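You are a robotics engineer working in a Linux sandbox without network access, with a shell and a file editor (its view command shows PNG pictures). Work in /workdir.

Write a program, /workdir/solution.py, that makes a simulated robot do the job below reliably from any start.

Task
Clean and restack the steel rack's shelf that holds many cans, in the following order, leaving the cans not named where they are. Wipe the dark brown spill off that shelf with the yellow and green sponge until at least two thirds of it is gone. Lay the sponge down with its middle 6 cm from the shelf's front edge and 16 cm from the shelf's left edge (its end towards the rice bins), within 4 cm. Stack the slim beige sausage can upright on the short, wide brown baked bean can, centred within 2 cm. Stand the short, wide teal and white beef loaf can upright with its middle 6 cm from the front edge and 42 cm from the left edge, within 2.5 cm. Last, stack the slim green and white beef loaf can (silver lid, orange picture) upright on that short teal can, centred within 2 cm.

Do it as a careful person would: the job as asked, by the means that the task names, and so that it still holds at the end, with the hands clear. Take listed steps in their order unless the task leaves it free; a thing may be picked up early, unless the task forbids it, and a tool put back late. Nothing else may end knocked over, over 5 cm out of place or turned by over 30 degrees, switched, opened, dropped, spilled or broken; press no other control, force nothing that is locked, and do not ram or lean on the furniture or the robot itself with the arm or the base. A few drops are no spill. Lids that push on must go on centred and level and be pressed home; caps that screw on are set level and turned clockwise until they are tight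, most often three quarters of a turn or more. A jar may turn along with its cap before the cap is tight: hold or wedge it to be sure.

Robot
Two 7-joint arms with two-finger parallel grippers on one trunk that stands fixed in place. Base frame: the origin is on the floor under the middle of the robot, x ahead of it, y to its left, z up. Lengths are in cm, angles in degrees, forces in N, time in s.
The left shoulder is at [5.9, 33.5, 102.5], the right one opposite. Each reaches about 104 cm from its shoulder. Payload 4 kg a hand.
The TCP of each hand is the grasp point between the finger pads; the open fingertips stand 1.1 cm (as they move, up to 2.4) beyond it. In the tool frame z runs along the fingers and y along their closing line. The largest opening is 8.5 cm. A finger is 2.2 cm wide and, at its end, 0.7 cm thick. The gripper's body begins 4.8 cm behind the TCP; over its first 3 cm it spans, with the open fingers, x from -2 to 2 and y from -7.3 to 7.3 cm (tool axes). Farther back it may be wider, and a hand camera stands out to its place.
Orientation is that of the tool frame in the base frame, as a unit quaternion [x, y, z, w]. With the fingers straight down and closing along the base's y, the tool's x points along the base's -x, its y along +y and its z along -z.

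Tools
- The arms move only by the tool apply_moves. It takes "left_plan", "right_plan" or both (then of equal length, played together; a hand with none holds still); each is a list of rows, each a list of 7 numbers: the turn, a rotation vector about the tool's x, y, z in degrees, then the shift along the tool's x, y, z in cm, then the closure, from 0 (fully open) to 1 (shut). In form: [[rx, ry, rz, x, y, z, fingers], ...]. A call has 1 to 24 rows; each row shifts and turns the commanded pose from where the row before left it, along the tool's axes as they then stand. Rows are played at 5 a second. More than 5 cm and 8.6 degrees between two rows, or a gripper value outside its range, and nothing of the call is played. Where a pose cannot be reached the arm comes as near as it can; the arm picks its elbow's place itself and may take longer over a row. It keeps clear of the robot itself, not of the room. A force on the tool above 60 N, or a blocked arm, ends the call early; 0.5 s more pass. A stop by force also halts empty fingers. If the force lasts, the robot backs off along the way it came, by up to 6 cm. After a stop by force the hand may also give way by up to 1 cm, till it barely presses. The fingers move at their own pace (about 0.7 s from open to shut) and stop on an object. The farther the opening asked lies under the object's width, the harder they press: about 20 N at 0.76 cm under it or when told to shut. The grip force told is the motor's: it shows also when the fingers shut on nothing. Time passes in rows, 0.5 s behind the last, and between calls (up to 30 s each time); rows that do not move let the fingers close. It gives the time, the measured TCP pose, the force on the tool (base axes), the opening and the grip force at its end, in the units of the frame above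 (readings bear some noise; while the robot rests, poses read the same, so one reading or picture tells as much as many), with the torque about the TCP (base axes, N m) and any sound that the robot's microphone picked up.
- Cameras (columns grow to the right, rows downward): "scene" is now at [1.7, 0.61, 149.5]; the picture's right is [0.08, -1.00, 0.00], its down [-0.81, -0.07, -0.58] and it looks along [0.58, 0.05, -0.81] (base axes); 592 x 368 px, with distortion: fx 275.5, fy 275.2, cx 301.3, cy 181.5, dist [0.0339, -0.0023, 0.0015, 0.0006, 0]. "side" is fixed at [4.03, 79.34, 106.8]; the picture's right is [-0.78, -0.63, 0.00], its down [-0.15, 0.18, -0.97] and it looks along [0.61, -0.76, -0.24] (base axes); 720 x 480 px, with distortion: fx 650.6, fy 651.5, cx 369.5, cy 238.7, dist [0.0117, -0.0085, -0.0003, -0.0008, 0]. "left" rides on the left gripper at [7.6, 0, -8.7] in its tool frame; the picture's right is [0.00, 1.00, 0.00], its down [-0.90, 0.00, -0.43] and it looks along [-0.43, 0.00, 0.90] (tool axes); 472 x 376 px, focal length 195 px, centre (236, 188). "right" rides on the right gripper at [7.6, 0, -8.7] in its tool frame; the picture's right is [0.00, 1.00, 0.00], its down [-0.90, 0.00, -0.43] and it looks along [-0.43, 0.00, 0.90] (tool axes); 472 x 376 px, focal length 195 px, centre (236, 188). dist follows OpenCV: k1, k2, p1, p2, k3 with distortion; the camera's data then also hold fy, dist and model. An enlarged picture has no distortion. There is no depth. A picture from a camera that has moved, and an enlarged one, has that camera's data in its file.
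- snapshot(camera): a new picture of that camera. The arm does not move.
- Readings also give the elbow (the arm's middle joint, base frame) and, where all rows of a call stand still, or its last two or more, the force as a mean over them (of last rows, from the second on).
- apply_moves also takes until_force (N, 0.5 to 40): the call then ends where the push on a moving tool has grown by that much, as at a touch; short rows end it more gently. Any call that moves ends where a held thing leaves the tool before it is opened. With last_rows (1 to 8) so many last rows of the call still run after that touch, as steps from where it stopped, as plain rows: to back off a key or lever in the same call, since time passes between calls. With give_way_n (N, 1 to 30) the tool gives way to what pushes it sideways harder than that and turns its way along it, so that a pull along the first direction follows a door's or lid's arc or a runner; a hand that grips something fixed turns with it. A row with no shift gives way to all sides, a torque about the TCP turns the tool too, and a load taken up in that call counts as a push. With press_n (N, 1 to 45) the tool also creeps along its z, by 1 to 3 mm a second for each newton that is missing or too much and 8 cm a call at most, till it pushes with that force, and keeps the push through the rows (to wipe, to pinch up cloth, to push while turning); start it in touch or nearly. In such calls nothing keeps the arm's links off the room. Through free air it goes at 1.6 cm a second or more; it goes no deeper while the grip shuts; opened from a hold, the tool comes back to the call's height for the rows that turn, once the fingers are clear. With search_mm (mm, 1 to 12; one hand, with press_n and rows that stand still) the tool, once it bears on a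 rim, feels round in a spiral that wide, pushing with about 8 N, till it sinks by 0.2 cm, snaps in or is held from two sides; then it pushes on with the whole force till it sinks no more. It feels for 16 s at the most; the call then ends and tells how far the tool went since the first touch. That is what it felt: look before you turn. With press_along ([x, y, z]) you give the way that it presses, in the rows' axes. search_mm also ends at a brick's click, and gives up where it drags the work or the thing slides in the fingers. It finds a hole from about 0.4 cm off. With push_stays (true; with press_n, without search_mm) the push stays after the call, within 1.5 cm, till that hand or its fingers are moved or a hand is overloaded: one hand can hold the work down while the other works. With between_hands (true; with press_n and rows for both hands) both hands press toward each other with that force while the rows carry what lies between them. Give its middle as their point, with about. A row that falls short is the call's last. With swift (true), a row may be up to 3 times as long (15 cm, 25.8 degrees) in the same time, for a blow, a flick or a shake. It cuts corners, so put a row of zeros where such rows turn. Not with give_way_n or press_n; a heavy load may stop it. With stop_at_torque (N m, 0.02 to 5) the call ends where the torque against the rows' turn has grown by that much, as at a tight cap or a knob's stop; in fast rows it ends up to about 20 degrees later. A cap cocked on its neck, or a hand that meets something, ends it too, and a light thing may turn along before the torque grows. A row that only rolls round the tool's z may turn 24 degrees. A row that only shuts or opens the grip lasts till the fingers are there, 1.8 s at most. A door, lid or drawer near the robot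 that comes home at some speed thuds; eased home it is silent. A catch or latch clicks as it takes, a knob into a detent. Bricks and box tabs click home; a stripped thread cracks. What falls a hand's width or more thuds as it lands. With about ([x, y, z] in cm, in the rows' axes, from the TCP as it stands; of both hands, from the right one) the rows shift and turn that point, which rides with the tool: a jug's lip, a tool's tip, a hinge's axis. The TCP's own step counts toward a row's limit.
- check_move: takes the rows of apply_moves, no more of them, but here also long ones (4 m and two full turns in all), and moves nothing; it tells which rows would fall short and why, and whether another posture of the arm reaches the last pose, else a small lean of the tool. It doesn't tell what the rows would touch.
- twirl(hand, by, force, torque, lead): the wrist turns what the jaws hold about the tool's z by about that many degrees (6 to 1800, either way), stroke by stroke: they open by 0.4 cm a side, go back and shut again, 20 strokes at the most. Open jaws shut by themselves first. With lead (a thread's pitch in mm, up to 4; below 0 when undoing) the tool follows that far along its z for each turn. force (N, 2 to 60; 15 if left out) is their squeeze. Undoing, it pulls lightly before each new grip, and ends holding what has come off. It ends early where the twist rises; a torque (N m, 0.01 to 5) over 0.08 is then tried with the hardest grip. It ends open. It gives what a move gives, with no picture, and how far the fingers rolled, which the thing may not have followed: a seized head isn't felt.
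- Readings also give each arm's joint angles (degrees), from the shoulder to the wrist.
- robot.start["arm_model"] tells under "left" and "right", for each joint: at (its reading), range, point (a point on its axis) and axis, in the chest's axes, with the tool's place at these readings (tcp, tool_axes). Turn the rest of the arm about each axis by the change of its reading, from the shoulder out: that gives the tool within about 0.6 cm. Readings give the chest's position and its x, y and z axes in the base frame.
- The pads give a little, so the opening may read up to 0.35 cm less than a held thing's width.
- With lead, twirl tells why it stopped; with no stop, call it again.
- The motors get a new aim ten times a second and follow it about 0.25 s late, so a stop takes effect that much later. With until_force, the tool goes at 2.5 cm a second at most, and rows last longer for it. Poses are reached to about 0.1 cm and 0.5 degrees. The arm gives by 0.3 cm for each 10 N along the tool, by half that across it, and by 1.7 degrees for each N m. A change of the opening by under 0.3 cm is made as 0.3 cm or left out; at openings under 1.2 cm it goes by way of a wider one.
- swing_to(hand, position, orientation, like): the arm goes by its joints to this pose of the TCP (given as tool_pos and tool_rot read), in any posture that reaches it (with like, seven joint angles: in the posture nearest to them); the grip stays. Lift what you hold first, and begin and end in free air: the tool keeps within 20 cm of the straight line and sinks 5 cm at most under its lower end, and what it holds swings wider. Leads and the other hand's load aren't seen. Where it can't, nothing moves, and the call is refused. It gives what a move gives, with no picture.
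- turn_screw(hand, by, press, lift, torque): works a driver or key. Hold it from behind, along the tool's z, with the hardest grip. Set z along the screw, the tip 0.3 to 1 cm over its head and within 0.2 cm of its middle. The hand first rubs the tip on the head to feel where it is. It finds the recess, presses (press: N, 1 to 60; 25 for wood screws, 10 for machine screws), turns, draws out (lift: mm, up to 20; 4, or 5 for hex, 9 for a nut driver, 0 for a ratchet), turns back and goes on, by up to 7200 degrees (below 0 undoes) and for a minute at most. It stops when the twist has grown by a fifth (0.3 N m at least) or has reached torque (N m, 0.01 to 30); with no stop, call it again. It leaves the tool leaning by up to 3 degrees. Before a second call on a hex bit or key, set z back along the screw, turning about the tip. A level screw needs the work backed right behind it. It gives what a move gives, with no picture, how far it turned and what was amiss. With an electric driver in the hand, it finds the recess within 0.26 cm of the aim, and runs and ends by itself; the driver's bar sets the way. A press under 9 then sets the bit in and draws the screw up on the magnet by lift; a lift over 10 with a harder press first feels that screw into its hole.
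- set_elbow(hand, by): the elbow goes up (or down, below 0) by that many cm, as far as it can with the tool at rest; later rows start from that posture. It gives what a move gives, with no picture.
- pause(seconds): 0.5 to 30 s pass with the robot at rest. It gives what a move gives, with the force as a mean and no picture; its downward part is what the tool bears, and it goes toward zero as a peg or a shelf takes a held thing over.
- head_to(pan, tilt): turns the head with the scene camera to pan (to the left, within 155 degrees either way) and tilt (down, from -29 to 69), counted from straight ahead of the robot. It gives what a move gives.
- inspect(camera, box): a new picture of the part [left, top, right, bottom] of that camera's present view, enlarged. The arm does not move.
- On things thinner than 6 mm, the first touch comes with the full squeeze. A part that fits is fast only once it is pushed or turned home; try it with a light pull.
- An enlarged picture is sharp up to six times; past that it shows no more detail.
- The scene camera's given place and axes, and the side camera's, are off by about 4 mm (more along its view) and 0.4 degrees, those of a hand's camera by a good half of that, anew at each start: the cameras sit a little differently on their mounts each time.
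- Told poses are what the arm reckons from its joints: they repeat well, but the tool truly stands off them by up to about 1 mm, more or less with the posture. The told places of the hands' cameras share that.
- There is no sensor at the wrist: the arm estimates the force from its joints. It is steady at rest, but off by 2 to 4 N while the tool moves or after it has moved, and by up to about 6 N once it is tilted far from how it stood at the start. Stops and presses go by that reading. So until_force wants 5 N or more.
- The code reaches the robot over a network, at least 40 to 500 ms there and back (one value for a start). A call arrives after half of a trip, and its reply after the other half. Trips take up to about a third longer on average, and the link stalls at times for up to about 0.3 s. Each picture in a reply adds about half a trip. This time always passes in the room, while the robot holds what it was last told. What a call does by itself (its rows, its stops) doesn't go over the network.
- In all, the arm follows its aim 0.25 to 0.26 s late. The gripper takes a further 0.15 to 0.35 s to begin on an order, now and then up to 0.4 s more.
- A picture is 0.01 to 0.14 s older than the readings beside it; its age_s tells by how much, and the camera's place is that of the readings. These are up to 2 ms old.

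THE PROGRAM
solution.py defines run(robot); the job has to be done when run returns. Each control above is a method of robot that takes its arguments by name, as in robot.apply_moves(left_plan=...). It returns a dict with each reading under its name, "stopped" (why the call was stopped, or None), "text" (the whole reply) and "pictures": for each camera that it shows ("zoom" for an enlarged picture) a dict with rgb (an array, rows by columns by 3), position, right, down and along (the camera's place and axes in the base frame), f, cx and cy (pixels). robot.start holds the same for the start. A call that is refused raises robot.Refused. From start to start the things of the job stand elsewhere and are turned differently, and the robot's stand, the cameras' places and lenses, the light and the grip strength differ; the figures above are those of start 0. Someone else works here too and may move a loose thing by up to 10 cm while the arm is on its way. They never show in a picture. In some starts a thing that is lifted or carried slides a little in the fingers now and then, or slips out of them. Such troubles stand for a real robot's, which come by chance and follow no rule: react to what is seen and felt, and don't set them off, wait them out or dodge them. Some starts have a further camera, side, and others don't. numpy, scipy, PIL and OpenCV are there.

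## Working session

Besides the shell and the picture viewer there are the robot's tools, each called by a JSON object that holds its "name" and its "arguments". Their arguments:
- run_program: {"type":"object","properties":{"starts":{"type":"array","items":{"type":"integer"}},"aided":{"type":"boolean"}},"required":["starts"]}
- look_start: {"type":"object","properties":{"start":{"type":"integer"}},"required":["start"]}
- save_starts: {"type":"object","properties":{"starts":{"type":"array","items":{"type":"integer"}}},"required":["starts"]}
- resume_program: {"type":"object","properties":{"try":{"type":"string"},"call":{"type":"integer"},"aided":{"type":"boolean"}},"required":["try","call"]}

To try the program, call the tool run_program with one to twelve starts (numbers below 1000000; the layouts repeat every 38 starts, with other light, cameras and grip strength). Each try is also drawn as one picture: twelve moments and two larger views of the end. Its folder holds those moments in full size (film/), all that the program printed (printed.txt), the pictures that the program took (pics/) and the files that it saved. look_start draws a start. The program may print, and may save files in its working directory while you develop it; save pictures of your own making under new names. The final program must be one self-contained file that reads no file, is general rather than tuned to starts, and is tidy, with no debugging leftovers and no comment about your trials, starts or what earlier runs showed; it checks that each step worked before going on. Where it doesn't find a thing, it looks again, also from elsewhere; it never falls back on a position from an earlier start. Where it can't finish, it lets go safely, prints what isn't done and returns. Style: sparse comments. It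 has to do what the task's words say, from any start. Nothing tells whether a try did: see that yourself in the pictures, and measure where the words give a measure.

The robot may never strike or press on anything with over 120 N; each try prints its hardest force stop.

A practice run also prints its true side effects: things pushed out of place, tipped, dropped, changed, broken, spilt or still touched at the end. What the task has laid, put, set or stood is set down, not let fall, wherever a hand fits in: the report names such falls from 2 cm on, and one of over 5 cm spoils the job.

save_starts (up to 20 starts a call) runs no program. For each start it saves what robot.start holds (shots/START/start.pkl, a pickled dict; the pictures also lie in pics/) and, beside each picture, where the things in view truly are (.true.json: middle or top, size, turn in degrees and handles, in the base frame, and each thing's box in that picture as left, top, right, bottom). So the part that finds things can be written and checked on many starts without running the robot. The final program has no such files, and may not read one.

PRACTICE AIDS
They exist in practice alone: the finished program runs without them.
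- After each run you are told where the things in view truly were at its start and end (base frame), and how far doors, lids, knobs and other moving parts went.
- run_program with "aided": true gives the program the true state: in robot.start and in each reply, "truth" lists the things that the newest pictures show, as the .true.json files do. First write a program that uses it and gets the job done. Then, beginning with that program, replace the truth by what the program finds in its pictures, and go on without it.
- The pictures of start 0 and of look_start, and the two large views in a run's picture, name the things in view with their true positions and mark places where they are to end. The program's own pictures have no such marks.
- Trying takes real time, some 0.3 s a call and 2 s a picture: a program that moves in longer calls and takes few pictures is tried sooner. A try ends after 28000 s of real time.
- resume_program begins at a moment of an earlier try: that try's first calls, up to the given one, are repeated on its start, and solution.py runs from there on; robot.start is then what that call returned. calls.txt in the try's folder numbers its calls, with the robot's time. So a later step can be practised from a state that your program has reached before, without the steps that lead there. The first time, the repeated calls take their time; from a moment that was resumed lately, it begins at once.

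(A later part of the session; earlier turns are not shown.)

View /workdir/v/slip2.png

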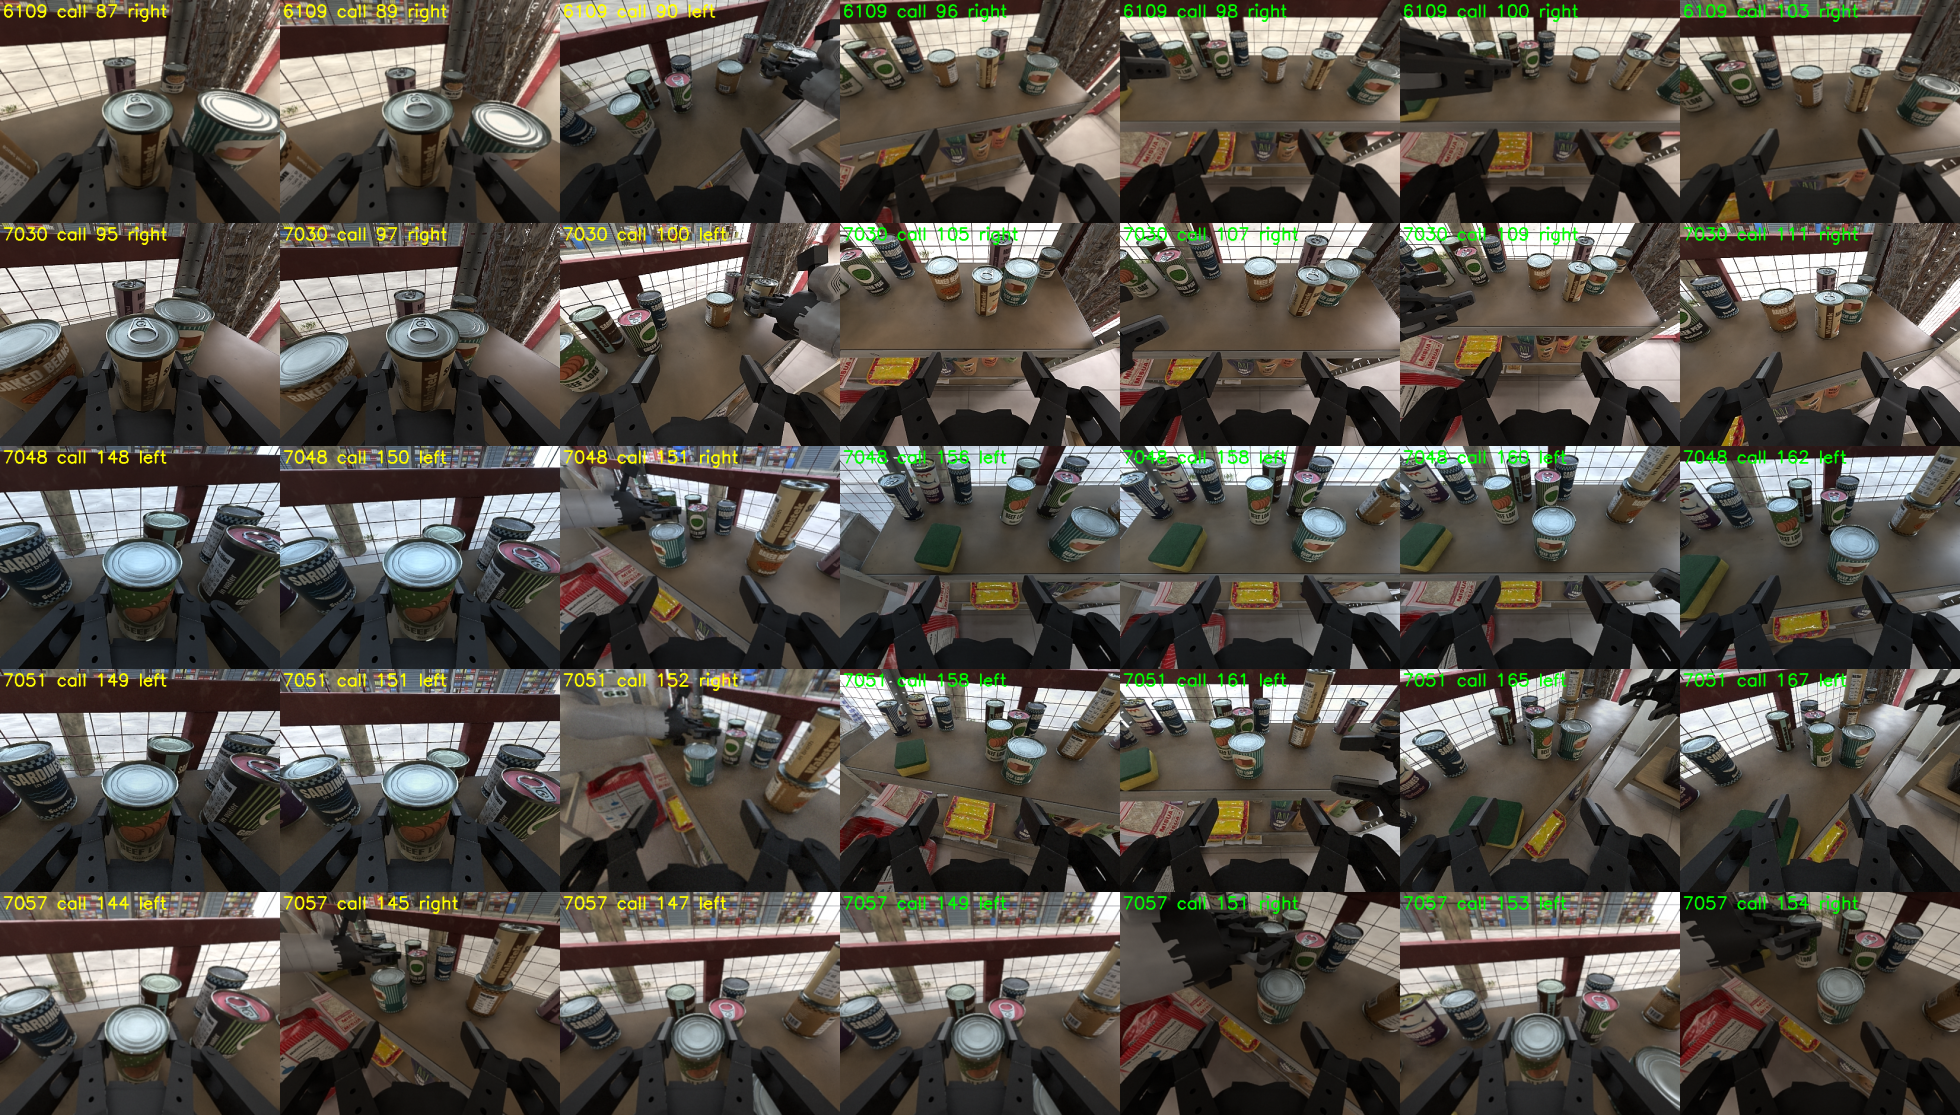

